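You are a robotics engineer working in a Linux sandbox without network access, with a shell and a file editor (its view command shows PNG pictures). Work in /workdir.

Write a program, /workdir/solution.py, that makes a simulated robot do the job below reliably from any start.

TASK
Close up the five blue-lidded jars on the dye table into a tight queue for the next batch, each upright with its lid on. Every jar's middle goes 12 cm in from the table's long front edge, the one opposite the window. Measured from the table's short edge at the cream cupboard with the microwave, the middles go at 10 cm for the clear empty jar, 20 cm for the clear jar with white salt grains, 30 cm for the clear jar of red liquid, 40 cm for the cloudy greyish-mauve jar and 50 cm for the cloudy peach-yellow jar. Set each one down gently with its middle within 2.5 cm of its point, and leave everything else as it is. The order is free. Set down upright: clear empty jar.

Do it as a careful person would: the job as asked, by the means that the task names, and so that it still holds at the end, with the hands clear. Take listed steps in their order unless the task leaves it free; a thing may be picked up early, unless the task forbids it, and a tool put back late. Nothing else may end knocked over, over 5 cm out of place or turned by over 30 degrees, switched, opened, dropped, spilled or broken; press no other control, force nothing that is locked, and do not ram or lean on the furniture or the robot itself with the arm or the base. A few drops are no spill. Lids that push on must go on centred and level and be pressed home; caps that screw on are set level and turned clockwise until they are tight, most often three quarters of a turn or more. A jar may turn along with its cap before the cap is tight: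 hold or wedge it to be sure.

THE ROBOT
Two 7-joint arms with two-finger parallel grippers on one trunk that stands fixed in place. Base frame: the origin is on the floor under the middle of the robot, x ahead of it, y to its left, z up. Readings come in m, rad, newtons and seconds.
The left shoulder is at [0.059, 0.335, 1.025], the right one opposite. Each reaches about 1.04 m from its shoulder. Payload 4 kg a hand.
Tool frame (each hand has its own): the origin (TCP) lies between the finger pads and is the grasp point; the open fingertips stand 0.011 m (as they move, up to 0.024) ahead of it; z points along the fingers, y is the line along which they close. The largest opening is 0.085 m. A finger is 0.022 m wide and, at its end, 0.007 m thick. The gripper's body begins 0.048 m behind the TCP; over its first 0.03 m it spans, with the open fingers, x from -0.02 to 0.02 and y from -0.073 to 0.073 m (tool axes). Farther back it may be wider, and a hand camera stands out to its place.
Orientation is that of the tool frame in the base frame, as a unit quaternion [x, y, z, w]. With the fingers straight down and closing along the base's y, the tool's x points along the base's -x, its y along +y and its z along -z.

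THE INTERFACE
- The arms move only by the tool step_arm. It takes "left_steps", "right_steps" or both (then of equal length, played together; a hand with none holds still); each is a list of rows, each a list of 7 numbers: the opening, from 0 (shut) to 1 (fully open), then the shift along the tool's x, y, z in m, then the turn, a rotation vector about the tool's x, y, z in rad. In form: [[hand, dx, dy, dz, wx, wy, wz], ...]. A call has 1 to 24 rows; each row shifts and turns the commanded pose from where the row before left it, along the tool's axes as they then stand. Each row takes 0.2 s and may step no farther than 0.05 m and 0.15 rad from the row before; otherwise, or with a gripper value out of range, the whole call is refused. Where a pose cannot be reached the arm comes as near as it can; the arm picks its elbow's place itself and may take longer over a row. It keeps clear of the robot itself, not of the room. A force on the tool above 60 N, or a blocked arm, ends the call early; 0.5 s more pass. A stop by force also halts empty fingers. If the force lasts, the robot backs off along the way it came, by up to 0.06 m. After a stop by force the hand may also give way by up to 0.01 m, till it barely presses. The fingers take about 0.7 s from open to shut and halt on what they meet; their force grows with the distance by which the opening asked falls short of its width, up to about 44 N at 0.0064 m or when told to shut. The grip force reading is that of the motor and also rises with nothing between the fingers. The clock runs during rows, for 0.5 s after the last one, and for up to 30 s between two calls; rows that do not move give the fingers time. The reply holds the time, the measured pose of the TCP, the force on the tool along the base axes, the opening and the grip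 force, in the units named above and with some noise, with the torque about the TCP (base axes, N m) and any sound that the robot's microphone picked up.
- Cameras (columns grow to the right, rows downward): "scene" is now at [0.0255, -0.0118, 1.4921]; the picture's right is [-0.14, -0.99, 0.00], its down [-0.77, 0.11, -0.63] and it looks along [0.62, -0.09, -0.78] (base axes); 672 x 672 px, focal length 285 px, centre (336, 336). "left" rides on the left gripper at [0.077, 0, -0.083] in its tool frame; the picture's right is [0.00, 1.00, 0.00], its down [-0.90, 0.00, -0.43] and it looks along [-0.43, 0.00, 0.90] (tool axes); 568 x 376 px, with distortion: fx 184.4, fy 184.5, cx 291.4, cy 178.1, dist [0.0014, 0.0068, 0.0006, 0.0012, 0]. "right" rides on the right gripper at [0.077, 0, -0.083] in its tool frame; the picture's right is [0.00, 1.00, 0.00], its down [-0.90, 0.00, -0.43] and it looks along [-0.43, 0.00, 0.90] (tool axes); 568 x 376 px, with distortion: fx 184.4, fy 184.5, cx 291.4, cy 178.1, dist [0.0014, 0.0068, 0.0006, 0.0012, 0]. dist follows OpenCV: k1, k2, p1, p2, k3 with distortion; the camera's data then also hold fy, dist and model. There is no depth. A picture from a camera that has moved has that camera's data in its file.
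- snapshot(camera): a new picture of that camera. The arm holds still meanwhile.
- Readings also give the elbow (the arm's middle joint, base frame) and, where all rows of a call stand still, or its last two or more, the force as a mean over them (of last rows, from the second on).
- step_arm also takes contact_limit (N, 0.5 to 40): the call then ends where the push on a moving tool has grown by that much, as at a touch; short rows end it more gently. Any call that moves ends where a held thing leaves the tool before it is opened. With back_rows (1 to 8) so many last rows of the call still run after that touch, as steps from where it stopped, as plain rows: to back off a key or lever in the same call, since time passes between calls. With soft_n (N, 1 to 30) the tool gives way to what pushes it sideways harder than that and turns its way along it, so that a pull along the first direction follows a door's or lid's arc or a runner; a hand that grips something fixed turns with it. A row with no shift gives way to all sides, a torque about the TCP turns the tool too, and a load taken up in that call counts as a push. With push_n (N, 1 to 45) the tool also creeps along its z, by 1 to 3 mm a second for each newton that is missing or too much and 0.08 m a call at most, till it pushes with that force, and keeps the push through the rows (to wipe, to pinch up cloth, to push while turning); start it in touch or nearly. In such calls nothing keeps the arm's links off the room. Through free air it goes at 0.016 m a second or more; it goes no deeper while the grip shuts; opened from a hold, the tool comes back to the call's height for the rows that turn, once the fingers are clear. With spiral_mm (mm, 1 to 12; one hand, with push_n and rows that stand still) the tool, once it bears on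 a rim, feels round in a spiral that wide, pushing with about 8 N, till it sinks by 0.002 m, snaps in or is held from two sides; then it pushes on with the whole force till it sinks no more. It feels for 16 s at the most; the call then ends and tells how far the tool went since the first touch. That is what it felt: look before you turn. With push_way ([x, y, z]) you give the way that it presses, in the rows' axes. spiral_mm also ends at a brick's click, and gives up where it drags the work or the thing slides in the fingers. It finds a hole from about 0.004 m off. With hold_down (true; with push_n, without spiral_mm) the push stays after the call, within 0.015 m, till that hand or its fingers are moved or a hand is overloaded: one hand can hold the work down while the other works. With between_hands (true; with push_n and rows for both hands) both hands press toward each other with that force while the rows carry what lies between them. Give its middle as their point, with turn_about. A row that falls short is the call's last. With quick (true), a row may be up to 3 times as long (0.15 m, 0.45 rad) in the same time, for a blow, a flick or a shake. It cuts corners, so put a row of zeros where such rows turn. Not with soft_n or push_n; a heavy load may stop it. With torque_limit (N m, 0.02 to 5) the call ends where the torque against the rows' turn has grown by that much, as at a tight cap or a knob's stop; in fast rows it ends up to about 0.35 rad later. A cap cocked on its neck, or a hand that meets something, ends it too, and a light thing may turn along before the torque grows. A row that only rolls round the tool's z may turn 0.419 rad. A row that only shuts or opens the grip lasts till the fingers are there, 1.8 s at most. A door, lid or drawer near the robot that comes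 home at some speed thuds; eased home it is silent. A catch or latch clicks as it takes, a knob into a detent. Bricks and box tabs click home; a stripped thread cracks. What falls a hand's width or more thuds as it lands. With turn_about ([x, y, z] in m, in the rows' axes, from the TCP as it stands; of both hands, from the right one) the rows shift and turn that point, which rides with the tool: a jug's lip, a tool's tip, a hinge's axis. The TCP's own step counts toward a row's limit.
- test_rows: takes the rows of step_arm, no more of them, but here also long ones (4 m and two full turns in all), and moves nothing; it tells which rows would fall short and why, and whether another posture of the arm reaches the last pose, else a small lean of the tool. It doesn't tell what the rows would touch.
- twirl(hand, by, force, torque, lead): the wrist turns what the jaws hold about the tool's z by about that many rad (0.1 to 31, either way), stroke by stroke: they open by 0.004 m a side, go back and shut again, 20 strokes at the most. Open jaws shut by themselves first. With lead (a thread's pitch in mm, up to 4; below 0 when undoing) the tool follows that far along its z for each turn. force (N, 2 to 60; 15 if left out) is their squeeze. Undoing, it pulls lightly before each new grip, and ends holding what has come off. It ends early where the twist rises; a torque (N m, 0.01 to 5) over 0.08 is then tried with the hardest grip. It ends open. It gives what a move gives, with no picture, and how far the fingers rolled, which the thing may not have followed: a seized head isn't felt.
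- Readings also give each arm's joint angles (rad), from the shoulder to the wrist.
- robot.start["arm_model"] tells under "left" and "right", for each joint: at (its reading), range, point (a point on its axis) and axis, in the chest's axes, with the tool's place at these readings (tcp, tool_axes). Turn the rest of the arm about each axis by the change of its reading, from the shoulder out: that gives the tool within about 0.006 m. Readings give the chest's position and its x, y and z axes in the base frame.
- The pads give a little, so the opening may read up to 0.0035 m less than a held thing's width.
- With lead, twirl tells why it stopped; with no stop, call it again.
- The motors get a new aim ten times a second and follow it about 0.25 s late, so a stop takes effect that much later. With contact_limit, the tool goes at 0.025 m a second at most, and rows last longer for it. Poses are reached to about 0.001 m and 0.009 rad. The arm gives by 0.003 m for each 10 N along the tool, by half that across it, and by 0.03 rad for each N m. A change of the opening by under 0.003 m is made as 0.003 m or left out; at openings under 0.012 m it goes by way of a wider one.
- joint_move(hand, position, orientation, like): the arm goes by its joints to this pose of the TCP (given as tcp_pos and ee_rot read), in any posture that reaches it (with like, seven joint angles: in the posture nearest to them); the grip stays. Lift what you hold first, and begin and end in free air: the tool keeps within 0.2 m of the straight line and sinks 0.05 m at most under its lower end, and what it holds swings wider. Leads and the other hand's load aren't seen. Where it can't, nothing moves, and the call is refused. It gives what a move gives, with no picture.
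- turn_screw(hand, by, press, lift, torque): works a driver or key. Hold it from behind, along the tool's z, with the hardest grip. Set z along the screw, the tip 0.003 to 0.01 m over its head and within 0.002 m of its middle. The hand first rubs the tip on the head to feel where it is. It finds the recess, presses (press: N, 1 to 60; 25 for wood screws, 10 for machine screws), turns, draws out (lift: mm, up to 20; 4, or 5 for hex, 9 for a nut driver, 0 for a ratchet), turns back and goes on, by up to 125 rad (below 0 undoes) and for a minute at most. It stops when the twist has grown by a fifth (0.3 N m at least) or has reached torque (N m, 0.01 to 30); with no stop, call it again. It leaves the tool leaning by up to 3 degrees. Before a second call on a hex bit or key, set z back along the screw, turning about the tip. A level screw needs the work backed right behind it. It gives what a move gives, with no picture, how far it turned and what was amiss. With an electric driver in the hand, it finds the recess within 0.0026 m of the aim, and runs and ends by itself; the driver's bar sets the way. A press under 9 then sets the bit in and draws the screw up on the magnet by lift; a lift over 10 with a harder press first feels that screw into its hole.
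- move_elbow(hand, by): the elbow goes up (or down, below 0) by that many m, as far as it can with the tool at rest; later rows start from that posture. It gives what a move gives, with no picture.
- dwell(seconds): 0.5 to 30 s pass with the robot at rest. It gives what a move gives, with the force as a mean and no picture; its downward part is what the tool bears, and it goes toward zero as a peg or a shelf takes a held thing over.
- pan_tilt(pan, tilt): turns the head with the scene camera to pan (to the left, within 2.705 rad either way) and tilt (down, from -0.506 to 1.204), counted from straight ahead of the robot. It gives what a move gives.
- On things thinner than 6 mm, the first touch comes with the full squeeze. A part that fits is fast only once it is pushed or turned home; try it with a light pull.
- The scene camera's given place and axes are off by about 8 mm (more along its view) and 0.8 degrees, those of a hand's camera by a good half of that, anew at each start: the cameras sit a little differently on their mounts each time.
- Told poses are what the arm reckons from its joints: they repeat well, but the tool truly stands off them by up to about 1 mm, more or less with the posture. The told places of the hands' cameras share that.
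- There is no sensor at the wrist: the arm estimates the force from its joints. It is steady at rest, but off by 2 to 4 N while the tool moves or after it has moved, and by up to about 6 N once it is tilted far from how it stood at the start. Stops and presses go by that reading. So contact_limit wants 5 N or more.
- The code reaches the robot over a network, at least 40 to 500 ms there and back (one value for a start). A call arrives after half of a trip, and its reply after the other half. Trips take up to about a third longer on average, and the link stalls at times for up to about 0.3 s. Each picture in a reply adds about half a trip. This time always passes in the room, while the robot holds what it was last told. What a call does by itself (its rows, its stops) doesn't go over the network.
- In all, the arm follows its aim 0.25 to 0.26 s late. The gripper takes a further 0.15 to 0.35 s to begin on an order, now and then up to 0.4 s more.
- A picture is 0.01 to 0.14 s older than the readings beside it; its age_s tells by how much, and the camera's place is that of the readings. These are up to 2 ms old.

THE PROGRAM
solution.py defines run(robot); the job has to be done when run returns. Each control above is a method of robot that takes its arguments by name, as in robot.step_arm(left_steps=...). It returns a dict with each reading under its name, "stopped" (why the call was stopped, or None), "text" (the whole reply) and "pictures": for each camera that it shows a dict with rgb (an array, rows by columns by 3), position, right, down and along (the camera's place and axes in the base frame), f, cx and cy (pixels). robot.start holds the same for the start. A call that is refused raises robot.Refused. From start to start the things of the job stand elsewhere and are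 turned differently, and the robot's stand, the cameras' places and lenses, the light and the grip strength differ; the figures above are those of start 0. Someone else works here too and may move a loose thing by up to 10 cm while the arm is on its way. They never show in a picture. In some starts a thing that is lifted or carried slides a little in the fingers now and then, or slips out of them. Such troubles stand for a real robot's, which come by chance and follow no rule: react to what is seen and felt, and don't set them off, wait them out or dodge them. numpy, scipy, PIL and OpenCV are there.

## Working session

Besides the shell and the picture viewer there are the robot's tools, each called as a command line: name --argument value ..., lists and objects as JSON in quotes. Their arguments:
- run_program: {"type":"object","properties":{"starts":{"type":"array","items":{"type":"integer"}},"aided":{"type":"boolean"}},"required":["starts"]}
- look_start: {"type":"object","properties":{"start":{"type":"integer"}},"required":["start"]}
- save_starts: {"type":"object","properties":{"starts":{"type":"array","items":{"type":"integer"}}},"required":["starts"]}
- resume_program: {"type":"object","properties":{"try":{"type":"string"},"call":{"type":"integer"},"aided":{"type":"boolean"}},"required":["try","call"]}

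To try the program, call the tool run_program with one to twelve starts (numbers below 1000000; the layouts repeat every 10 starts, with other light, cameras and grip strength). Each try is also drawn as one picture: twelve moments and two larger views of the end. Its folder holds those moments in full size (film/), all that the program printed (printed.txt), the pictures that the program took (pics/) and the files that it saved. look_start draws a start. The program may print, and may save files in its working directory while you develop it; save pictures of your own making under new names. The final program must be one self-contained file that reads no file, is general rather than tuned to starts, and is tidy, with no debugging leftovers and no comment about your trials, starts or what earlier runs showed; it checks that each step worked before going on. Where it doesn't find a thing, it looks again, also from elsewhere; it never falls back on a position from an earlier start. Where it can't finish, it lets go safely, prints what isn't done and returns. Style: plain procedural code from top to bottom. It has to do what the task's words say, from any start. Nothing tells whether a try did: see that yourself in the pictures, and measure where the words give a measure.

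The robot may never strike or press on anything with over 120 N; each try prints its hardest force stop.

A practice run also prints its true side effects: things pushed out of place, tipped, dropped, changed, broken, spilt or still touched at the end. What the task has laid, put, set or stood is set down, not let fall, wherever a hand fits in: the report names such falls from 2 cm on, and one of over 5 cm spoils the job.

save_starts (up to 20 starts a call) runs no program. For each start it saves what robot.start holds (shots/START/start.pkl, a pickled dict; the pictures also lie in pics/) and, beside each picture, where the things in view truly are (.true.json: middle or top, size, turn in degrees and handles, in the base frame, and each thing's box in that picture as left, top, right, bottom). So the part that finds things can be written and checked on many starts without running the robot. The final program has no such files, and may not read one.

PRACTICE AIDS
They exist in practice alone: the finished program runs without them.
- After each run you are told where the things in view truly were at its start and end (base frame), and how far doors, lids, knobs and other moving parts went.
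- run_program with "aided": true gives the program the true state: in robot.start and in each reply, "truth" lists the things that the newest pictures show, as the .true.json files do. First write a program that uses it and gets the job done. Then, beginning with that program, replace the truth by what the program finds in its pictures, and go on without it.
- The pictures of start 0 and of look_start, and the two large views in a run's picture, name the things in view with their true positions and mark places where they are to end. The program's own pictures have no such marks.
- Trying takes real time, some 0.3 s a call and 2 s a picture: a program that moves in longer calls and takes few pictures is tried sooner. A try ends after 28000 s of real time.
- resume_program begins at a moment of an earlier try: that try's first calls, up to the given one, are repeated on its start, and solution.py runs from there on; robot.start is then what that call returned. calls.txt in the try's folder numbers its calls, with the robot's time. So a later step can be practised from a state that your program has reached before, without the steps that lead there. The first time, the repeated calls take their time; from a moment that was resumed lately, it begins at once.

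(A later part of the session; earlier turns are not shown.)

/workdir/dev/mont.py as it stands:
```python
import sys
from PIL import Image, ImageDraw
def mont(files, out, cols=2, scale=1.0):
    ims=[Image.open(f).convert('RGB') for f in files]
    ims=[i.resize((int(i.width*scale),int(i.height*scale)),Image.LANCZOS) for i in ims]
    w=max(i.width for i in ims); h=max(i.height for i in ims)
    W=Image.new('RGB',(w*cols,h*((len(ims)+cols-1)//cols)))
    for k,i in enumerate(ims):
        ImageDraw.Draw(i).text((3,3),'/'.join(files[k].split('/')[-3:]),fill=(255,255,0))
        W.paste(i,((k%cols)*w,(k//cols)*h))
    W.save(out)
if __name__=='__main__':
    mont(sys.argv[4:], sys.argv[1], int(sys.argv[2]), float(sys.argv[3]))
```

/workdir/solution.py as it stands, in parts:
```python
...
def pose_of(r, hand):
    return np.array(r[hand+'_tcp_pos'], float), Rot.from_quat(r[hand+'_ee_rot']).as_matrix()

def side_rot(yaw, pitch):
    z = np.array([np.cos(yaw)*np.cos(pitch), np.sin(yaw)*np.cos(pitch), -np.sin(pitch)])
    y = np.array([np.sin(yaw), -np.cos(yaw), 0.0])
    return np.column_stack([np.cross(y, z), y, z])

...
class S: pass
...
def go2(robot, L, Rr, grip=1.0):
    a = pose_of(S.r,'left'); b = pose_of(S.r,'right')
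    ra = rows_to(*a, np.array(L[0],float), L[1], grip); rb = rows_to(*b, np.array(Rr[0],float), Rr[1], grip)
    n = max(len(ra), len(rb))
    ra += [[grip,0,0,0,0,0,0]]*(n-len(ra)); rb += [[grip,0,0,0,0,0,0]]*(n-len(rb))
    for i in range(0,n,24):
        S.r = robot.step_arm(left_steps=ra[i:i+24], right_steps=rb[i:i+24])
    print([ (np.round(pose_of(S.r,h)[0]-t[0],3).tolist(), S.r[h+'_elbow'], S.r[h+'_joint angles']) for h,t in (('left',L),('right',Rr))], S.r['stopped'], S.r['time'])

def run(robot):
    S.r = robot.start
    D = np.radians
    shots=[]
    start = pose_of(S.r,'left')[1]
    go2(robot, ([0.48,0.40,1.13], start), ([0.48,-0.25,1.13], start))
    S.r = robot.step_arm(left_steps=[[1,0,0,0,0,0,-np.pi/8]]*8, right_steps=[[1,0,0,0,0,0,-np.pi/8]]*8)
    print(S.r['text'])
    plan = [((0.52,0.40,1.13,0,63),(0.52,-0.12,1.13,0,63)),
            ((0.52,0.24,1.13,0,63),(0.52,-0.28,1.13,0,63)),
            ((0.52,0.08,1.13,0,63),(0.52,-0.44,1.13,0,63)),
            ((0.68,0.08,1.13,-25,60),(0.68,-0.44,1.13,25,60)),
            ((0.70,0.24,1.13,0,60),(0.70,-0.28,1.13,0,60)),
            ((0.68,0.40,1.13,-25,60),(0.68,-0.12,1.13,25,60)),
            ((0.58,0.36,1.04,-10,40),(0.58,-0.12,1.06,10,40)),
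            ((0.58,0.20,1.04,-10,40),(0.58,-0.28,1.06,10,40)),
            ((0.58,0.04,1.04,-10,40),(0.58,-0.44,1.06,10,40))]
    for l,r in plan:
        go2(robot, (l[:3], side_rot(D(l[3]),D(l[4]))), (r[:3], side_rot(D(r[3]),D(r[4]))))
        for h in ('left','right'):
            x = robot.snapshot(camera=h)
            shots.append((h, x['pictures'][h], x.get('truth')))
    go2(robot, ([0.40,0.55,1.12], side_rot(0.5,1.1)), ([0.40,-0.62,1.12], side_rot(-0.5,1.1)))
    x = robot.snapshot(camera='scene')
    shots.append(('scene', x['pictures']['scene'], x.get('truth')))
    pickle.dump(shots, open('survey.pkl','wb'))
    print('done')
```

run_program --starts '[1]' --aided true

```text
start 1: the program ran to its end; ended at 24 s after 31 calls; force stops 0; side effects: none; picture: runs/004_start1/film.png
truly, at the start (base frame, m): empty dye jar middle [0.784, 0.185, 0.846], turned -9.0 degrees; dyeing area top [0.86, -0.19, 0.8], turned -90.0 degrees; salt jar middle [0.77, -0.223, 0.846], turned -90.0 degrees; washed scarlet jar middle [0.759, -0.074, 0.846], turned 141.0 degrees; fuchsia dye jar middle [0.641, -0.293, 0.846], turned 93.0 degrees; lemon yellow dye jar middle [0.601, -0.413, 0.846], turned -90.0 degrees; jar lid middle [0.641, -0.293, 0.888], turned 93.0 degrees; jar lid middle [0.601, -0.413, 0.888], turned -90.0 degrees; nozzle cap middle [0.752, -0.317, 0.982], turned -90.0 degrees; red nozzle tip middle [0.756, -0.387, 1.003], turned -90.0 degrees; nozzle cap middle [0.756, -0.387, 0.982], turned -90.0 degrees; yellow dye bottle middle [0.752, -0.317, 0.885], turned -90.0 degrees; jar lid middle [0.77, -0.223, 0.888], turned -90.0 degrees; nozzle cap middle [0.81, -0.345, 0.982], turned -90.0 degrees; fuchsia dye bottle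 middle [0.756, -0.387, 0.885], turned -90.0 degrees; jar lid middle [0.759, -0.074, 0.888], turned 141.0 degrees
truly, at the end (base frame, m): empty dye jar middle [0.784, 0.185, 0.846], turned -9.0 degrees; dyeing area top [0.86, -0.19, 0.8], turned -90.0 degrees; salt jar middle [0.77, -0.223, 0.846], turned -90.0 degrees; washed scarlet jar middle [0.759, -0.074, 0.846], turned 141.0 degrees; fuchsia dye jar middle [0.641, -0.293, 0.846], turned 93.0 degrees; lemon yellow dye jar middle [0.601, -0.413, 0.846], turned -90.0 degrees; jar lid middle [0.641, -0.293, 0.888], turned 93.0 degrees; red nozzle tip middle [0.752, -0.317, 1.003], turned -90.0 degrees; jar lid middle [0.601, -0.413, 0.888], turned -90.0 degrees; nozzle cap middle [0.752, -0.317, 0.982], turned -90.0 degrees; red nozzle tip middle [0.756, -0.387, 1.003], turned -90.0 degrees; nozzle cap middle [0.756, -0.387, 0.982], turned -90.0 degrees; red nozzle tip middle [0.81, -0.345, 1.003], turned -90.0 degrees; jar lid middle [0.77, -0.223, 0.888], turned -90.0 degrees; yellow dye bottle middle [0.752, -0.317, 0.885], turned -90.0 degrees; nozzle cap middle [0.81, -0.345, 0.982], turned -90.0 degrees
he shoulder); short by 0.001 m and 0.192 rad)
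left joints allow a turn about the tool's z of: [6.283, 0.0]
right joints allow a turn about the tool's z of: [6.283, 0.0]
chest position: [-0.0001, -0.0002, 1.0248]
chest axes: [[1.0, 0.0, 0.0], [0.0, 1.0, 0.0], [0.0, 0.0, 1.0]]
head pan, tilt: [-0.284, 0.829]
[([-0.042, 0.001, -0.001], [0.3321, 0.1592, 1.2972], [0.606, 0.853, 1.995, 1.318, -0.894, 2.047, -3.063]), ([-0.041, -0.128, -0.002], [0.3469, -0.4931, 1.2859], [-0.475, 0.915, -1.951, 1.26, 0.986, 2.049, 3.063])] None 7.8
[([-0.042, 0.161, -0.002], [0.3319, 0.1582, 1.297], [0.609, 0.855, 1.997, 1.326, -0.897, 2.042, -3.067]), ([-0.041, 0.031, -0.002], [0.346, -0.494, 1.2869], [-0.478, 0.913, -1.953, 1.267, 0.988, 2.044, 3.06])] None 9.5
[([-0.043, 0.32, -0.003], [0.331, 0.157, 1.2958], [0.613, 0.855, 2.0, 1.333, -0.894, 2.04, -3.063]), ([-0.043, 0.192, -0.003], [0.3462, -0.495, 1.2858], [-0.48, 0.915, -1.957, 1.274, 0.988, 2.042, 3.063])] None 11.2
[([-0.202, 0.319, -0.003], [0.334, 0.1558, 1.2931], [0.613, 0.866, 2.019, 1.34, -0.911, 2.049, -3.061]), ([-0.203, 0.191, -0.003], [0.3451, -0.4961, 1.2859], [-0.483, 0.915, -1.958, 1.283, 0.991, 2.039, 3.067])] None 12.9
[([-0.222, 0.159, -0.004], [0.3342, 0.1551, 1.293], [0.613, 0.867, 2.019, 1.344, -0.911, 2.047, -3.06]), ([-0.223, 0.031, -0.004], [0.349, -0.495, 1.283], [-0.478, 0.925, -1.972, 1.286, 1.002, 2.049, 3.056])] None 14.7
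[([-0.202, 0.0, -0.005], [0.3342, 0.1551, 1.293], [0.614, 0.867, 2.021, 1.353, -0.916, 2.042, -3.063]), ([-0.202, -0.128, -0.004], [0.348, -0.4949, 1.2829], [-0.476, 0.923, -1.974, 1.293, 1.007, 2.044, 3.061])] None 16.4
[([-0.102, 0.04, 0.084], [0.3339, 0.1549, 1.292], [0.614, 0.867, 2.021, 1.356, -0.916, 2.04, -3.061]), ([-0.103, -0.126, 0.064], [0.348, -0.4949, 1.2829], [-0.476, 0.923, -1.976, 1.307, 1.011, 2.037, 3.06])] None 18.0
[([-0.103, 0.2, 0.083], [0.3328, 0.1559, 1.294], [0.613, 0.864, 2.021, 1.367, -0.92, 2.04, -3.065]), ([-0.103, 0.034, 0.063], [0.3521, -0.493, 1.2799], [-0.466, 0.932, -1.983, 1.304, 1.021, 2.053, 3.061])] None 19.8
[([-0.103, 0.359, 0.082], [0.336, 0.1539, 1.289], [0.611, 0.878, 2.037, 1.37, -0.93, 2.051, -3.056]), ([-0.102, 0.194, 0.062], [0.351, -0.4941, 1.281], [-0.469, 0.93, -1.986, 1.316, 1.026, 2.047, 3.065])] None 21.5
[([0.075, -0.149, 0.002], [0.3361, 0.1539, 1.2901], [0.613, 0.876, 2.042, 1.384, -0.932, 2.046, -3.061]), ([0.076, 0.372, 0.002], [0.3498, -0.496, 1.2811], [-0.475, 0.93, -1.99, 1.321, 1.025, 2.047, 3.063])] None 23.2
done
```

```bash
cd /workdir; head -30 runs/004_start1/printed.txt | cut -c1-500
```

```text
[([-0.001, 0.001, -0.0], [0.1668, 0.3559, 1.4311], [-0.188, 0.265, -0.024, 1.279, 0.005, 1.595, -2.974]), ([0.0, 0.0, -0.0], [0.242, -0.449, 1.385], [-0.531, 0.557, -1.346, 1.243, 0.55, 1.733, 2.463])] None 2.6
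time: 6.8
left_tcp_pos: [0.4792, 0.4004, 1.1293]
left_ee_rot: [-0.461, 0.887, 0.0, 0.004]
left_ft_force: [0.4, -0.6, -0.8]
left_moment: [-0.03, 0.2, -0.02]
left_gripper_width: 0.0853
left_finger_force: 0.1
left_joint angles: [0.606, 0.853, 1.991, 1.314, -0.894, 2.047, -3.06]
left_elbow: [0.3321, 0.1592, 1.2972]
left hand out of reach, approached as far as the arm can: row 3 (row 3: joint 6, 7 at its end (1 is at the shoulder); short by 0.001 m and 0.209 rad)
right_tcp_pos: [0.4794, -0.2497, 1.1291]
right_ee_rot: [-0.469, 0.883, 0.001, 0.004]
right_ft_force: [0.8, 0.8, -0.3]
right_moment: [-0.22, 0.11, -0.04]
right_gripper_width: 0.0853
right_finger_force: 0.1
right_joint angles: [-0.476, 0.915, -1.951, 1.255, 0.986, 2.051, 3.06]
right_elbow: [0.3459, -0.494, 1.2861]
right hand out of reach, approached as far as the arm can: row 3 (row 3: joint 6, 7 at its end (1 is at the shoulder); short by 0.001 m and 0.192 rad)
left joints allow a turn about the tool's z of: [6.283, 0.0]
right joints allow a turn about the tool's z of: [6.283, 0.0]
chest position: [-0.0001, -0.0002, 1.0248]
chest axes: [[1.0, 0.0, 0.0], [0.0, 1.0, 0.0], [0.0, 0.0, 1.0]]
head pan, tilt: [-0.284, 0.829]
[([-0.042, 0.001, -0.001], [0.3321, 0.1592, 1.2972], [0.606, 0.853, 1.995, 1.318, -0.894, 2.047, -3.063]), ([-0.041, -0.128, -0.002], [0.3469, -0.4931, 1.2859], [-0.475, 0.915, -1.951, 1.26, 0.986, 2.049, 3.063])] None 7.8
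[([-0.042, 0.161, -0.002], [0.3319, 0.1582, 1.297], [0.609, 0.855, 1.997, 1.326, -0.897, 2.042, -3.067]), ([-0.041, 0.031, -0.002], [0.346, -0.494, 1.2869], [-0.478, 0.913, -1.953, 1.267, 0.988, 2.044, 3.06])] None 9.5
[([-0.043, 0.32, -0.003], [0.331, 0.157, 1.2958], [0.613, 0.855, 2.0, 1.333, -0.894, 2.04, -3.063]), ([-0.043, 0.192, -0.003], [0.3462, -0.495, 1.2858], [-0.48, 0.915, -1.957, 1.274, 0.988, 2.042, 3.063])] None 11.2
[([-0.202, 0.319, -0.003], [0.334, 0.1558, 1.2931], [0.613, 0.866, 2.019, 1.34, -0.911, 2.049, -3.061]), ([-0.203, 0.191, -0.003], [0.3451, -0.4961, 1.2859], [-0.483, 0.915, -1.958, 1.283, 0.991, 2.039, 3.067])] None 12.9
[([-0.222, 0.159, -0.004], [0.3342, 0.1551, 1.293], [0.613, 0.867, 2.019, 1.344, -0.911, 2.047, -3.06]), ([-0.223, 0.031, -0.004], [0.349, -0.495, 1.283], [-0.478, 0.925, -1.972, 1.286, 1.002, 2.049, 3.056])] None 14.7
```

```bash
cd /workdir; python3 - <<'EOF'
s=open('solution.py').read()
a=s.index("    start = pose_of(S.r,'left')[1]"); b=s.index("    plan = [")
s=s[:a]+"""    for h,p in (('left',[0.52,0.40,1.13]),('right',[0.52,-0.2,1.13])):
        S.r = robot.joint_move(hand=h, position=p, orientation=list(Rot.from_matrix(side_rot(0,D(63))).as_quat()), like=[0,0.2,0,1.5,0,1.0,0])
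"""+s[b:]
open('solution.py','w').write(s)
EOF
```

```text
(no output)
```

run_program --starts '[1]' --aided true

```text
start 1: the program ran to its end; ended at 50 s after 31 calls; force stops 0; side effects: none; picture: runs/005_start1/film.png
truly, at the start (base frame, m): empty dye jar middle [0.784, 0.185, 0.846], turned -9.0 degrees; dyeing area top [0.86, -0.19, 0.8], turned -90.0 degrees; salt jar middle [0.77, -0.223, 0.846], turned -90.0 degrees; washed scarlet jar middle [0.759, -0.074, 0.846], turned 141.0 degrees; fuchsia dye jar middle [0.641, -0.293, 0.846], turned 93.0 degrees; lemon yellow dye jar middle [0.601, -0.413, 0.846], turned -90.0 degrees; jar lid middle [0.641, -0.293, 0.888], turned 93.0 degrees; jar lid middle [0.601, -0.413, 0.888], turned -90.0 degrees; nozzle cap middle [0.752, -0.317, 0.982], turned -90.0 degrees; red nozzle tip middle [0.756, -0.387, 1.003], turned -90.0 degrees; nozzle cap middle [0.756, -0.387, 0.982], turned -90.0 degrees; yellow dye bottle middle [0.752, -0.317, 0.885], turned -90.0 degrees; jar lid middle [0.77, -0.223, 0.888], turned -90.0 degrees; nozzle cap middle [0.81, -0.345, 0.982], turned -90.0 degrees; fuchsia dye bottle middle [0.756, -0.387, 0.885], turned -90.0 degrees; jar lid middle [0.759, -0.074, 0.888], turned 141.0 degrees
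truly, at the end (base frame, m): empty dye jar middle [0.784, 0.185, 0.846], turned -9.0 degrees; dyeing area top [0.86, -0.19, 0.8], turned -90.0 degrees; salt jar middle [0.77, -0.223, 0.846], turned -90.0 degrees; washed scarlet jar middle [0.759, -0.074, 0.846], turned 141.0 degrees; fuchsia dye jar middle [0.641, -0.293, 0.846], turned 93.0 degrees; lemon yellow dye jar middle [0.601, -0.413, 0.846], turned -90.0 degrees; jar lid middle [0.601, -0.413, 0.888], turned -90.0 degrees; round dye tub middle [0.646, -0.551, 0.846], turned -80.0 degrees; pink cloth bundle middle [0.646, -0.552, 0.834]; red nozzle tip middle [0.756, -0.387, 1.003], turned -90.0 degrees
[([-0.0, 0.0, -0.0], [0.0739, 0.341, 1.4451], [-0.386, 0.044, -0.175, 1.655, -0.105, 0.988, 0.25]), ([-0.001, 0.001, -0.0], [0.126, -0.305, 1.44], [0.438, 0.171, -0.178, 1.511, 0.335, 1.084, -0.71])] None 19.3
[([-0.0, 0.001, 0.0], [0.082, 0.338, 1.445], [-0.089, 0.061, -0.377, 1.639, 0.173, 0.997, -0.337]), ([0.001, 0.001, -0.001], [0.0729, -0.3341, 1.445], [0.133, 0.03, -0.021, 1.67, 0.087, 0.976, -0.185])] None 22.5
[([-0.0, -0.0, -0.001], [0.1619, 0.304, 1.432], [0.304, 0.26, -0.482, 1.429, 0.478, 1.162, -0.874]), ([0.0, -0.0, 0.0], [0.0839, -0.3389, 1.4449], [-0.145, 0.058, 0.206, 1.637, -0.202, 1.009, 0.422])] None 25.1
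[([0.001, -0.0, 0.001], [0.2811, 0.3229, 1.383], [0.059, 0.562, -0.611, 1.049, 0.393, 1.094, -0.169]), ([-0.0, -0.001, -0.0], [0.2489, -0.386, 1.396], [-0.258, 0.485, 0.175, 1.084, -0.483, 1.241, 0.911])] None 28.6
[([0.0, -0.0, -0.001], [0.2512, 0.3531, 1.399], [-0.087, 0.48, -0.482, 1.15, 0.417, 1.066, -0.398]), ([0.0, 0.001, 0.001], [0.231, -0.282, 1.406], [0.305, 0.431, 0.347, 1.185, -0.152, 1.025, 0.017])] None 31.4
[([0.0, -0.0, 0.0], [0.2281, 0.4691, 1.3852], [-0.66, 0.555, -0.738, 1.101, 0.115, 1.148, 0.503]), ([-0.0, -0.0, -0.0], [0.2348, -0.261, 1.401], [0.405, 0.461, 0.204, 1.126, -0.213, 1.056, 0.25])] None 34.3
[([0.0, 0.001, -0.0], [0.1, 0.443, 1.4281], [-1.159, 0.302, -1.105, 2.122, -0.25, 0.037, 0.613]), ([-0.0, 0.0, 0.0], [0.0911, -0.226, 1.4309], [1.36, 0.248, 1.012, 2.028, 0.054, 0.126, -0.344])] None 37.2
[([0.0, -0.001, -0.0], [0.1099, 0.2869, 1.44], [0.806, 0.148, 0.576, 2.142, -0.478, 0.009, 0.377]), ([0.001, 0.0, 0.001], [0.0939, -0.3438, 1.4439], [-0.232, 0.091, -0.274, 2.11, -0.86, 0.119, 0.965])] None 40.9
[([-0.0, 0.001, 0.0], [0.0812, 0.138, 1.3991], [1.506, 0.463, 1.112, 1.927, -0.431, 0.182, -0.056]), ([-0.001, -0.0, 0.0], [0.107, -0.383, 1.44], [-0.756, 0.173, -0.309, 2.021, -1.15, 0.468, 1.581])] None 44.5
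[([0.001, -0.001, -0.001], [0.058, 0.261, 1.4401], [1.848, 0.152, 2.651, 1.85, -0.251, 0.983, 0.389]), ([0.0, 0.0, 0.001], [0.056, -0.334, 1.446], [-0.819, 0.0, -0.016, 1.728, -0.166, 0.965, 0.365])] None 49.7
done
```

```bash
cd /workdir; P=runs/005_start1/pics; python3 dev/mont.py pics/a.png 3 0.85 $(ls $P/*left.png | grep -v 000_) $(ls $P/*right.png | grep -v 000_)
```

```text
(no output)
```

View /workdir/pics/a.png

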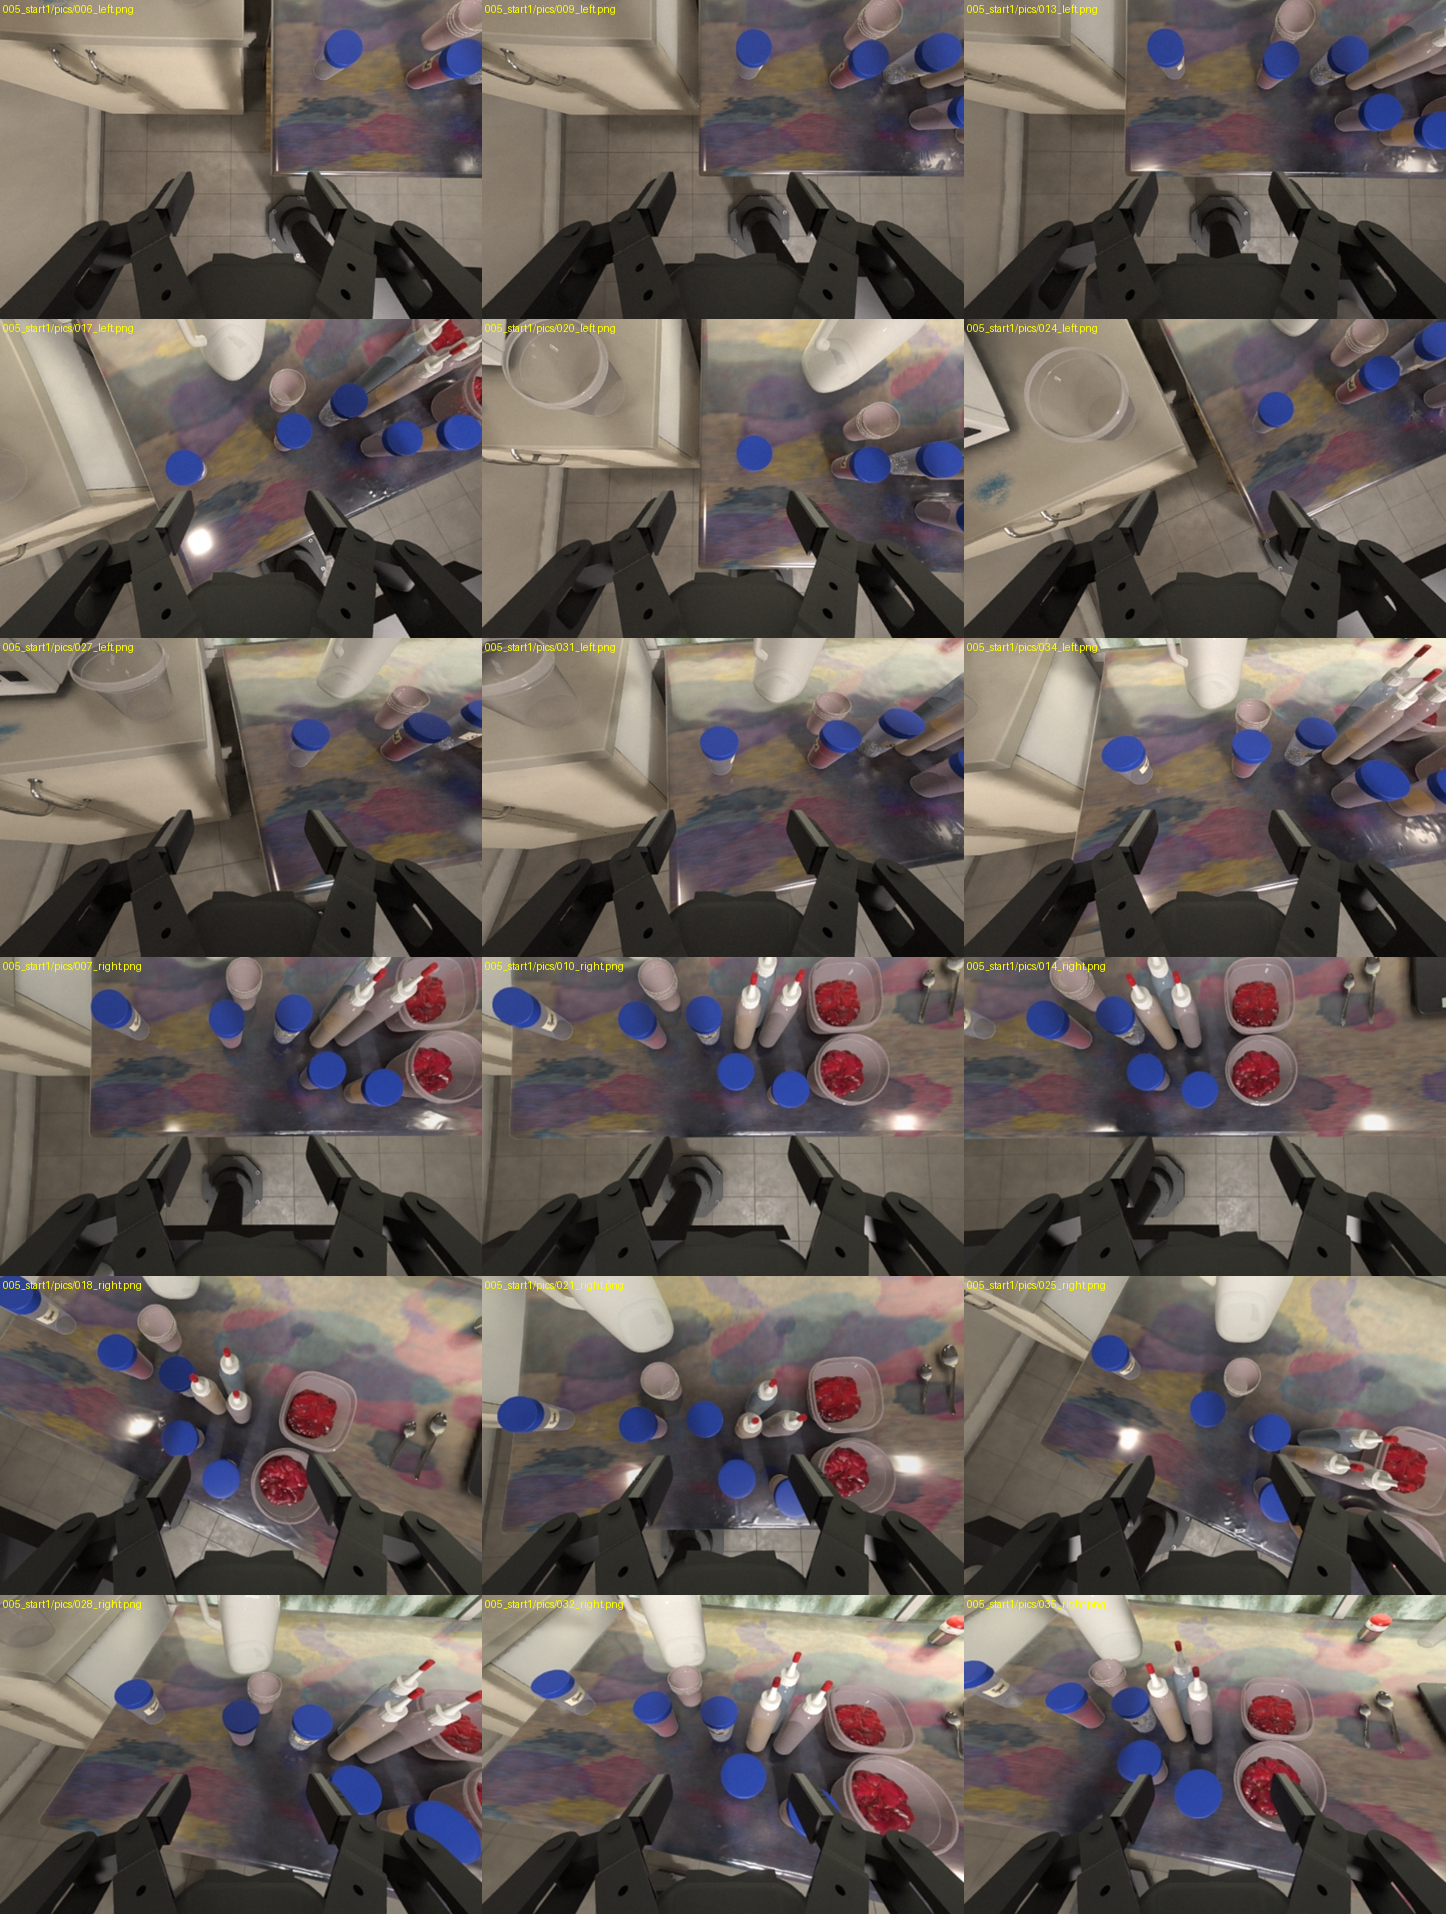

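```bash
cd /workdir; python3 - <<'EOF'
s=open('solution.py').read()
a=s.index("    for h,p in (("); b=s.index("    for l,r in plan")
s=s[:a]+"""    for h,p in (('left',[0.47,0.32,1.13]),('right',[0.47,-0.16,1.13])):
        S.r = robot.joint_move(hand=h, position=p, orientation=list(Rot.from_matrix(side_rot(0,D(63))).as_quat()), like=[0,0.2,0,1.5,0,1.0,0])
    plan = [((0.47,0.32,1.13,0,63),(0.47,-0.16,1.13,0,63)),
            ((0.47,0.16,1.13,0,63),(0.47,-0.32,1.13,0,63)),
            ((0.47,0.0,1.13,0,63),(0.47,-0.48,1.13,0,63)),
            ((0.66,0.0,1.13,-25,60),(0.66,-0.48,1.13,25,60)),
            ((0.68,0.16,1.13,0,60),(0.68,-0.32,1.13,0,60)),
            ((0.66,0.32,1.13,-25,60),(0.66,-0.16,1.13,25,60)),
            ((0.55,0.32,1.05,-10,42),(0.55,-0.16,1.05,10,42)),
            ((0.55,0.16,1.05,-10,42),(0.55,-0.32,1.05,10,42)),
            ((0.55,0.0,1.05,-10,42),(0.55,-0.48,1.05,10,42))]
"""+s[b:]
s=s.replace("    print([ (np.round(pose_of(S.r,h)[0]-t[0],3).tolist(), S.r[h+'_elbow'], S.r[h+'_joint angles']) for h,t in (('left',L),('right',Rr))], S.r['stopped'], S.r['time'])","    S.log.append([ (np.round(pose_of(S.r,h)[0]-t[0],3).tolist(), S.r[h+'_elbow'], S.r[h+'_joint angles']) for h,t in (('left',L),('right',Rr))])")
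s=s.replace("    shots=[]\n","    shots=[]; S.log=[]\n").replace("    print('done')","    pickle.dump(S.log, open('log.pkl','wb'))")
open('solution.py','w').write(s)
EOF
```

```text
(no output)
```

run_program --starts '[20,21,22,23,24,25,26,27,28,29]' --aided true

```text
start 20: the program ran to its end; ended at 43 s after 31 calls; force stops 0; side effects: none; picture: runs/006_start20/film.png
truly, at the start (base frame, m): empty dye jar middle [0.824, 0.333, 0.846], turned -155.0 degrees; dyeing area top [0.91, -0.14, 0.8], turned -90.0 degrees; salt jar middle [0.789, -0.072, 0.846], turned -68.0 degrees; washed scarlet jar middle [0.787, 0.157, 0.846], turned -96.0 degrees; fuchsia dye jar middle [0.671, -0.136, 0.846], turned 135.0 degrees; lemon yellow dye jar middle [0.644, -0.255, 0.846], turned -176.0 degrees; jar lid middle [0.671, -0.136, 0.888], turned 135.0 degrees; jar lid middle [0.644, -0.255, 0.888], turned -176.0 degrees; nozzle cap middle [0.802, -0.267, 0.982], turned -90.0 degrees; jar lid middle [0.789, -0.072, 0.888], turned -68.0 degrees; jar lid middle [0.787, 0.157, 0.888], turned -96.0 degrees; yellow dye bottle middle [0.802, -0.267, 0.885], turned -90.0 degrees; nozzle cap middle [0.806, -0.337, 0.982], turned -90.0 degrees; jar lid middle [0.824, 0.333, 0.888], turned -155.0 degrees; nozzle cap middle [0.86, -0.296, 0.982], turned -90.0 degrees; fuchsia dye bottle middle [0.806, -0.337, 0.885], turned -90.0 degrees
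truly, at the end (base frame, m): empty dye jar middle [0.824, 0.333, 0.846], turned -155.0 degrees; dyeing area top [0.91, -0.14, 0.8], turned -90.0 degrees; salt jar middle [0.789, -0.072, 0.846], turned -68.0 degrees; washed scarlet jar middle [0.787, 0.157, 0.846], turned -96.0 degrees; fuchsia dye jar middle [0.671, -0.136, 0.846], turned 135.0 degrees; lemon yellow dye jar middle [0.644, -0.255, 0.846], turned -176.0 degrees; round dye tub middle [0.696, -0.501, 0.846], turned -80.0 degrees; pink cloth bundle middle [0.696, -0.502, 0.834]

start 21: the program ran to its end; ended at 44 s after 31 calls; force stops 0; side effects: none; picture: runs/006_start21/film.png
truly, at the start (base frame, m): empty dye jar middle [0.784, 0.185, 0.846], turned -9.0 degrees; dyeing area top [0.86, -0.19, 0.8], turned -90.0 degrees; salt jar middle [0.77, -0.223, 0.846], turned -90.0 degrees; washed scarlet jar middle [0.759, -0.074, 0.846], turned 141.0 degrees; fuchsia dye jar middle [0.641, -0.293, 0.846], turned 93.0 degrees; lemon yellow dye jar middle [0.601, -0.413, 0.846], turned -90.0 degrees; jar lid middle [0.641, -0.293, 0.888], turned 93.0 degrees; jar lid middle [0.601, -0.413, 0.888], turned -90.0 degrees; red nozzle tip middle [0.752, -0.317, 1.003], turned -90.0 degrees; nozzle cap middle [0.752, -0.317, 0.982], turned -90.0 degrees; jar lid middle [0.784, 0.185, 0.888], turned -9.0 degrees; red nozzle tip middle [0.756, -0.387, 1.003], turned -90.0 degrees; nozzle cap middle [0.756, -0.387, 0.982], turned -90.0 degrees; yellow dye bottle middle [0.752, -0.317, 0.885], turned -90.0 degrees; nozzle cap middle [0.81, -0.345, 0.982], turned -90.0 degrees; jar lid middle [0.77, -0.223, 0.888], turned -90.0 degrees
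truly, at the end (base frame, m): empty dye jar middle [0.784, 0.185, 0.846], turned -9.0 degrees; dyeing area top [0.86, -0.19, 0.8], turned -90.0 degrees; salt jar middle [0.77, -0.223, 0.846], turned -90.0 degrees; washed scarlet jar middle [0.759, -0.074, 0.846], turned 141.0 degrees; fuchsia dye jar middle [0.641, -0.293, 0.846], turned 93.0 degrees; lemon yellow dye jar middle [0.601, -0.413, 0.846], turned -90.0 degrees; jar lid middle [0.601, -0.413, 0.888], turned -90.0 degrees; round dye tub middle [0.646, -0.551, 0.846], turned -80.0 degrees; pink cloth bundle middle [0.646, -0.552, 0.834]; red nozzle tip middle [0.756, -0.387, 1.003], turned -90.0 degrees

start 22: the program ran to its end; ended at 47 s after 31 calls; force stops 0; side effects: none; picture: runs/006_start22/film.png
truly, at the start (base frame, m): empty dye jar middle [0.807, 0.282, 0.846], turned -142.0 degrees; salt jar middle [0.82, -0.104, 0.846], turned -90.0 degrees; washed scarlet jar middle [0.816, 0.117, 0.846], turned -179.0 degrees; fuchsia dye jar middle [0.678, -0.136, 0.846], turned -16.0 degrees; lemon yellow dye jar middle [0.651, -0.295, 0.846], turned -90.0 degrees; jar lid middle [0.678, -0.136, 0.888], turned -16.0 degrees; jar lid middle [0.651, -0.295, 0.888], turned -90.0 degrees; jar lid middle [0.807, 0.282, 0.888], turned -142.0 degrees; nozzle cap middle [0.802, -0.217, 0.982], turned -90.0 degrees; jar lid middle [0.816, 0.117, 0.888], turned -179.0 degrees; nozzle cap middle [0.806, -0.287, 0.982], turned -90.0 degrees; jar lid middle [0.82, -0.104, 0.888], turned -90.0 degrees; yellow dye bottle middle [0.802, -0.217, 0.885], turned -90.0 degrees
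truly, at the end (base frame, m): empty dye jar middle [0.807, 0.282, 0.846], turned -142.0 degrees; dyeing area top [0.91, -0.09, 0.8], turned -90.0 degrees; salt jar middle [0.82, -0.104, 0.846], turned -90.0 degrees; washed scarlet jar middle [0.816, 0.117, 0.846], turned -179.0 degrees; fuchsia dye jar middle [0.678, -0.136, 0.846], turned -16.0 degrees; lemon yellow dye jar middle [0.651, -0.295, 0.846], turned -90.0 degrees; round dye tub middle [0.696, -0.451, 0.846], turned -80.0 degrees; pink cloth bundle middle [0.696, -0.452, 0.834]

start 23: the program ran to its end; ended at 44 s after 31 calls; force stops 0; side effects: none; picture: runs/006_start23/film.png
truly, at the start (base frame, m): empty dye jar middle [0.88, 0.317, 0.846], turned -90.0 degrees; dyeing area top [0.96, -0.14, 0.8], turned -90.0 degrees; salt jar middle [0.874, -0.061, 0.846], turned 169.0 degrees; washed scarlet jar middle [0.851, 0.217, 0.846], turned 104.0 degrees; fuchsia dye jar middle [0.752, -0.104, 0.846], turned 83.0 degrees; lemon yellow dye jar middle [0.755, -0.221, 0.846], turned 84.0 degrees; jar lid middle [0.752, -0.104, 0.888], turned 83.0 degrees; jar lid middle [0.755, -0.221, 0.888], turned 84.0 degrees; jar lid middle [0.851, 0.217, 0.888], turned 104.0 degrees; nozzle cap middle [0.852, -0.267, 0.982], turned -90.0 degrees; jar lid middle [0.88, 0.317, 0.888], turned -90.0 degrees
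truly, at the end (base frame, m): empty dye jar middle [0.88, 0.317, 0.846], turned -90.0 degrees; dyeing area top [0.96, -0.14, 0.8], turned -90.0 degrees; salt jar middle [0.874, -0.061, 0.846], turned 169.0 degrees; washed scarlet jar middle [0.851, 0.217, 0.846], turned 104.0 degrees; fuchsia dye jar middle [0.752, -0.104, 0.846], turned 83.0 degrees; lemon yellow dye jar middle [0.755, -0.221, 0.846], turned 84.0 degrees

start 24: the program ran to its end; ended at 41 s after 31 calls; force stops 0; side effects: none; picture: runs/006_start24/film.png
truly, at the start (base frame, m): empty dye jar middle [0.782, 0.305, 0.846], turned -43.0 degrees; dyeing area top [0.91, -0.14, 0.8], turned -90.0 degrees; salt jar middle [0.809, -0.051, 0.846], turned 7.0 degrees; washed scarlet jar middle [0.797, 0.104, 0.846], turned -147.0 degrees; fuchsia dye jar middle [0.708, -0.109, 0.846], turned -2.0 degrees; lemon yellow dye jar middle [0.669, -0.241, 0.846], turned -177.0 degrees; jar lid middle [0.669, -0.241, 0.888], turned -177.0 degrees; jar lid middle [0.708, -0.109, 0.888], turned -2.0 degrees; red nozzle tip middle [0.802, -0.267, 1.003], turned -90.0 degrees; nozzle cap middle [0.802, -0.267, 0.982], turned -90.0 degrees; nozzle cap middle [0.806, -0.336, 0.982], turned -90.0 degrees; yellow dye bottle middle [0.802, -0.267, 0.885], turned -90.0 degrees; jar lid middle [0.809, -0.051, 0.888], turned 7.0 degrees
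truly, at the end (base frame, m): empty dye jar middle [0.782, 0.305, 0.846], turned -43.0 degrees; dyeing area top [0.91, -0.14, 0.8], turned -90.0 degrees; salt jar middle [0.809, -0.051, 0.846], turned 7.0 degrees; washed scarlet jar middle [0.797, 0.104, 0.846], turned -147.0 degrees; fuchsia dye jar middle [0.708, -0.109, 0.846], turned -2.0 degrees; lemon yellow dye jar middle [0.669, -0.241, 0.846], turned -177.0 degrees; round dye tub middle [0.696, -0.501, 0.846], turned -80.0 degrees; pink cloth bundle middle [0.696, -0.502, 0.834]

start 25: the program ran to its end; ended at 44 s after 31 calls; force stops 0; side effects: none; picture: runs/006_start25/film.png
truly, at the start (base frame, m): empty dye jar middle [0.847, 0.217, 0.846], turned 135.0 degrees; dyeing area top [0.91, -0.14, 0.8], turned -90.0 degrees; salt jar middle [0.883, -0.123, 0.846], turned -78.0 degrees; washed scarlet jar middle [0.856, 0.06, 0.846], turned -169.0 degrees; fuchsia dye jar middle [0.717, -0.161, 0.846], turned 100.0 degrees; lemon yellow dye jar middle [0.706, -0.281, 0.846], turned -129.0 degrees; jar lid middle [0.706, -0.281, 0.888], turned -129.0 degrees; jar lid middle [0.717, -0.161, 0.888], turned 100.0 degrees; nozzle cap middle [0.802, -0.267, 0.982], turned -90.0 degrees; nozzle cap middle [0.806, -0.337, 0.982], turned -90.0 degrees; yellow dye bottle middle [0.802, -0.267, 0.885], turned -90.0 degrees; fuchsia dye bottle middle [0.806, -0.337, 0.885], turned -90.0 degrees; round dye tub middle [0.696, -0.501, 0.846], turned -80.0 degrees; pink cloth bundle middle [0.696, -0.502, 0.834]; nozzle cap middle [0.86, -0.296, 0.982], turned -90.0 degrees; turquoise dye bottle middle [0.86, -0.295, 0.885], turned -90.0 degrees
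truly, at the end (base frame, m): empty dye jar middle [0.847, 0.217, 0.846], turned 135.0 degrees; salt jar middle [0.883, -0.123, 0.846], turned -78.0 degrees; washed scarlet jar middle [0.856, 0.06, 0.846], turned -169.0 degrees; fuchsia dye jar middle [0.717, -0.161, 0.846], turned 100.0 degrees; lemon yellow dye jar middle [0.706, -0.281, 0.846], turned -129.0 degrees; round dye tub middle [0.696, -0.501, 0.846], turned -80.0 degrees; pink cloth bundle middle [0.696, -0.502, 0.834]

start 26: the program ran to its end; ended at 54 s after 31 calls; force stops 0; side effects: none; picture: runs/006_start26/film.png
truly, at the start (base frame, m): empty dye jar middle [0.801, 0.28, 0.846], turned 148.0 degrees; dyeing area top [0.91, -0.14, 0.8], turned -90.0 degrees; salt jar middle [0.836, -0.145, 0.846], turned 71.0 degrees; washed scarlet jar middle [0.794, 0.071, 0.846], turned 80.0 degrees; fuchsia dye jar middle [0.676, -0.184, 0.846], turned 48.0 degrees; lemon yellow dye jar middle [0.651, -0.339, 0.846], turned -90.0 degrees; jar lid middle [0.651, -0.339, 0.888], turned -90.0 degrees; jar lid middle [0.676, -0.184, 0.888], turned 48.0 degrees; nozzle cap middle [0.802, -0.267, 0.982], turned -90.0 degrees; yellow dye bottle middle [0.802, -0.267, 0.885], turned -90.0 degrees; fuchsia dye bottle middle [0.806, -0.336, 0.885], turned -90.0 degrees; nozzle cap middle [0.86, -0.295, 0.982], turned -90.0 degrees; round dye tub middle [0.696, -0.501, 0.846], turned -80.0 degrees; pink cloth bundle middle [0.696, -0.502, 0.834]; jar lid middle [0.836, -0.145, 0.888], turned 71.0 degrees; turquoise dye bottle middle [0.86, -0.295, 0.885], turned -90.0 degrees
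truly, at the end (base frame, m): empty dye jar middle [0.801, 0.28, 0.846], turned 148.0 degrees; dyeing area top [0.91, -0.14, 0.8], turned -90.0 degrees; salt jar middle [0.836, -0.145, 0.846], turned 71.0 degrees; washed scarlet jar middle [0.794, 0.071, 0.846], turned 80.0 degrees; fuchsia dye jar middle [0.676, -0.184, 0.846], turned 48.0 degrees; lemon yellow dye jar middle [0.651, -0.339, 0.846], turned -90.0 degrees; round dye tub middle [0.696, -0.501, 0.846], turned -80.0 degrees; pink cloth bundle middle [0.696, -0.502, 0.834]; jar lid middle [0.651, -0.339, 0.888], turned -90.0 degrees

start 27: the program ran to its end; ended at 44 s after 31 calls; force stops 0; side effects: none; picture: runs/006_start27/film.png
truly, at the start (base frame, m): empty dye jar middle [0.757, 0.264, 0.846], turned -159.0 degrees; salt jar middle [0.776, -0.176, 0.846], turned 94.0 degrees; washed scarlet jar middle [0.782, 0.074, 0.846], turned -65.0 degrees; fuchsia dye jar middle [0.641, -0.192, 0.846], turned 107.0 degrees; lemon yellow dye jar middle [0.625, -0.374, 0.846], turned 141.0 degrees; jar lid middle [0.641, -0.192, 0.888], turned 107.0 degrees; jar lid middle [0.625, -0.374, 0.888], turned 141.0 degrees; nozzle cap middle [0.802, -0.317, 0.982], turned -90.0 degrees; jar lid middle [0.776, -0.176, 0.888], turned 94.0 degrees; yellow dye bottle middle [0.802, -0.317, 0.885], turned -90.0 degrees; fuchsia dye bottle middle [0.806, -0.387, 0.885], turned -90.0 degrees; nozzle cap middle [0.86, -0.346, 0.982], turned -90.0 degrees; round dye tub middle [0.696, -0.551, 0.846], turned -80.0 degrees; turquoise dye bottle middle [0.86, -0.345, 0.885], turned -90.0 degrees; pink cloth bundle middle [0.696, -0.552, 0.834]
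truly, at the end (base frame, m): empty dye jar middle [0.757, 0.264, 0.846], turned -159.0 degrees; dyeing area top [0.91, -0.19, 0.8], turned -90.0 degrees; salt jar middle [0.776, -0.176, 0.846], turned 94.0 degrees; washed scarlet jar middle [0.782, 0.074, 0.846], turned -65.0 degrees; fuchsia dye jar middle [0.641, -0.192, 0.846], turned 107.0 degrees; lemon yellow dye jar middle [0.625, -0.374, 0.846], turned 141.0 degrees; jar lid middle [0.625, -0.374, 0.888], turned 141.0 degrees; round dye tub middle [0.696, -0.551, 0.846], turned -80.0 degrees; pink cloth bundle middle [0.696, -0.552, 0.834]

start 28: the program ran to its end; ended at 57 s after 31 calls; force stops 0; side effects: none; picture: runs/006_start28/film.png
truly, at the start (base frame, m): empty dye jar middle [0.831, 0.232, 0.846], turned -133.0 degrees; dyeing area top [0.91, -0.19, 0.8], turned -90.0 degrees; salt jar middle [0.827, -0.157, 0.846], turned 103.0 degrees; washed scarlet jar middle [0.8, 0.056, 0.846], turned -90.0 degrees; fuchsia dye jar middle [0.686, -0.21, 0.846], turned 46.0 degrees; lemon yellow dye jar middle [0.663, -0.389, 0.846], turned -178.0 degrees; jar lid middle [0.686, -0.21, 0.888], turned 46.0 degrees; jar lid middle [0.663, -0.389, 0.888], turned -178.0 degrees; red nozzle tip middle [0.806, -0.387, 1.003], turned -90.0 degrees; jar lid middle [0.827, -0.157, 0.888], turned 103.0 degrees; yellow dye bottle middle [0.802, -0.317, 0.885], turned -90.0 degrees; fuchsia dye bottle middle [0.806, -0.387, 0.885], turned -90.0 degrees; jar lid middle [0.8, 0.056, 0.888], turned -90.0 degrees; turquoise dye bottle middle [0.86, -0.345, 0.885], turned -90.0 degrees
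truly, at the end (base frame, m): empty dye jar middle [0.831, 0.232, 0.846], turned -133.0 degrees; dyeing area top [0.91, -0.19, 0.8], turned -90.0 degrees; salt jar middle [0.827, -0.157, 0.846], turned 103.0 degrees; washed scarlet jar middle [0.8, 0.056, 0.846], turned -90.0 degrees; fuchsia dye jar middle [0.686, -0.21, 0.846], turned 46.0 degrees; lemon yellow dye jar middle [0.663, -0.389, 0.846], turned -178.0 degrees; round dye tub middle [0.696, -0.551, 0.846], turned -80.0 degrees; jar lid middle [0.663, -0.389, 0.888], turned -178.0 degrees; pink cloth bundle middle [0.696, -0.552, 0.834]

start 29: the program ran to its end; ended at 51 s after 31 calls; force stops 0; side effects: none; picture: runs/006_start29/film.png
truly, at the start (base frame, m): empty dye jar middle [0.809, 0.238, 0.846], turned -77.0 degrees; dyeing area top [0.91, -0.19, 0.8], turned -90.0 degrees; salt jar middle [0.839, -0.141, 0.846], turned -149.0 degrees; washed scarlet jar middle [0.803, 0.094, 0.846], turned -116.0 degrees; fuchsia dye jar middle [0.664, -0.17, 0.846], turned 164.0 degrees; lemon yellow dye jar middle [0.707, -0.336, 0.846], turned -78.0 degrees; jar lid middle [0.664, -0.17, 0.888], turned 164.0 degrees; jar lid middle [0.809, 0.238, 0.888], turned -77.0 degrees; jar lid middle [0.803, 0.094, 0.888], turned -116.0 degrees; jar lid middle [0.707, -0.336, 0.888], turned -78.0 degrees; yellow dye bottle middle [0.802, -0.317, 0.885], turned -90.0 degrees
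truly, at the end (base frame, m): empty dye jar middle [0.809, 0.238, 0.846], turned -77.0 degrees; dyeing area top [0.91, -0.19, 0.8], turned -90.0 degrees; salt jar middle [0.839, -0.141, 0.846], turned -149.0 degrees; washed scarlet jar middle [0.803, 0.094, 0.846], turned -116.0 degrees; fuchsia dye jar middle [0.664, -0.17, 0.846], turned 164.0 degrees; lemon yellow dye jar middle [0.707, -0.336, 0.846], turned -78.0 degrees; round dye tub middle [0.696, -0.551, 0.846], turned -80.0 degrees; pink cloth bundle middle [0.696, -0.552, 0.834]
```

```bash
cd /workdir; cat > dev/data.py <<'EOF'
import pickle, json, glob, numpy as np
NAMES={'empty dye jar':'empty','salt jar':'salt','washed scarlet jar':'red','fuchsia dye jar':'mauve','lemon yellow dye jar':'peach'}
def layout(s):
    T={}
    for k in (s%10, s%10+10):
        for c in ('scene','left','right'):
            for t in json.load(open(f'/workdir/shots/{k}/pics/000_{c}.true.json'))['things']:
                if t['name'] in NAMES: T[NAMES[t['name']]]=np.array(t['centre'][:2])
                if t['name']=='dyeing area': T['corner']=np.array(t['top'][:2])+[-0.37,0.52]
    return T
def survey(s):
    return pickle.load(open(glob.glob(f'/workdir/runs/006_start{s}/survey.pkl')[0],'rb'))
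EOF
python3 - <<'EOF'
import sys; sys.path.insert(0,'dev')
from data import *; from geo import *
rows=[]
for s in range(20,30):
    S=survey(s); r=[]
    for k in (0,15):
        im=S[k][1]['rgb']; f=cv2.GaussianBlur(im.astype(np.float32),(0,0),0.8)
        b=(f[...,2]-np.maximum(f[...,0],f[...,1]))/(f[...,2]+15)
        r+= [im, cv2.applyColorMap(np.clip(b*320,0,255).astype(np.uint8),cv2.COLORMAP_JET)[...,::-1]]
    rows.append(np.hstack(r)[:300])
    log=pickle.load(open(f'runs/006_start{s}/log.pkl','rb'))
    print(s, max(np.abs(x[0]).max() for l in log for x in l), min(x[1][2] for l in log for x in l), S[0][1]['f'],S[0][1]['cx'],S[0][1]['cy'],S[0][1]['dist'])
W=np.vstack(rows); cv2.imwrite('pics/a.png',cv2.resize(W,None,fx=0.6,fy=0.6,interpolation=cv2.INTER_AREA)[...,::-1])
EOF
```

```text
20 0.002 1.3661 184.4 291.4 178.1 [0.0014 0.0068 0.0006 0.0012 0.    ]
21 0.003 1.3693 184.4 291.4 178.1 [0.0014 0.0068 0.0006 0.0012 0.    ]
22 0.005 1.3669 184.4 291.4 178.1 [0.0014 0.0068 0.0006 0.0012 0.    ]
23 0.001 1.365 184.4 291.4 178.1 [0.0014 0.0068 0.0006 0.0012 0.    ]
24 0.002 1.3651 184.4 291.4 178.1 [0.0014 0.0068 0.0006 0.0012 0.    ]
25 0.002 1.367 184.4 291.4 178.1 [0.0014 0.0068 0.0006 0.0012 0.    ]
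26 0.002 1.3689 184.4 291.4 178.1 [0.0014 0.0068 0.0006 0.0012 0.    ]
27 0.002 1.3671 184.4 291.4 178.1 [0.0014 0.0068 0.0006 0.0012 0.    ]
28 0.002 1.3661 184.4 291.4 178.1 [0.0014 0.0068 0.0006 0.0012 0.    ]
29 0.003 1.3641 184.4 291.4 178.1 [0.0014 0.0068 0.0006 0.0012 0.    ]
```

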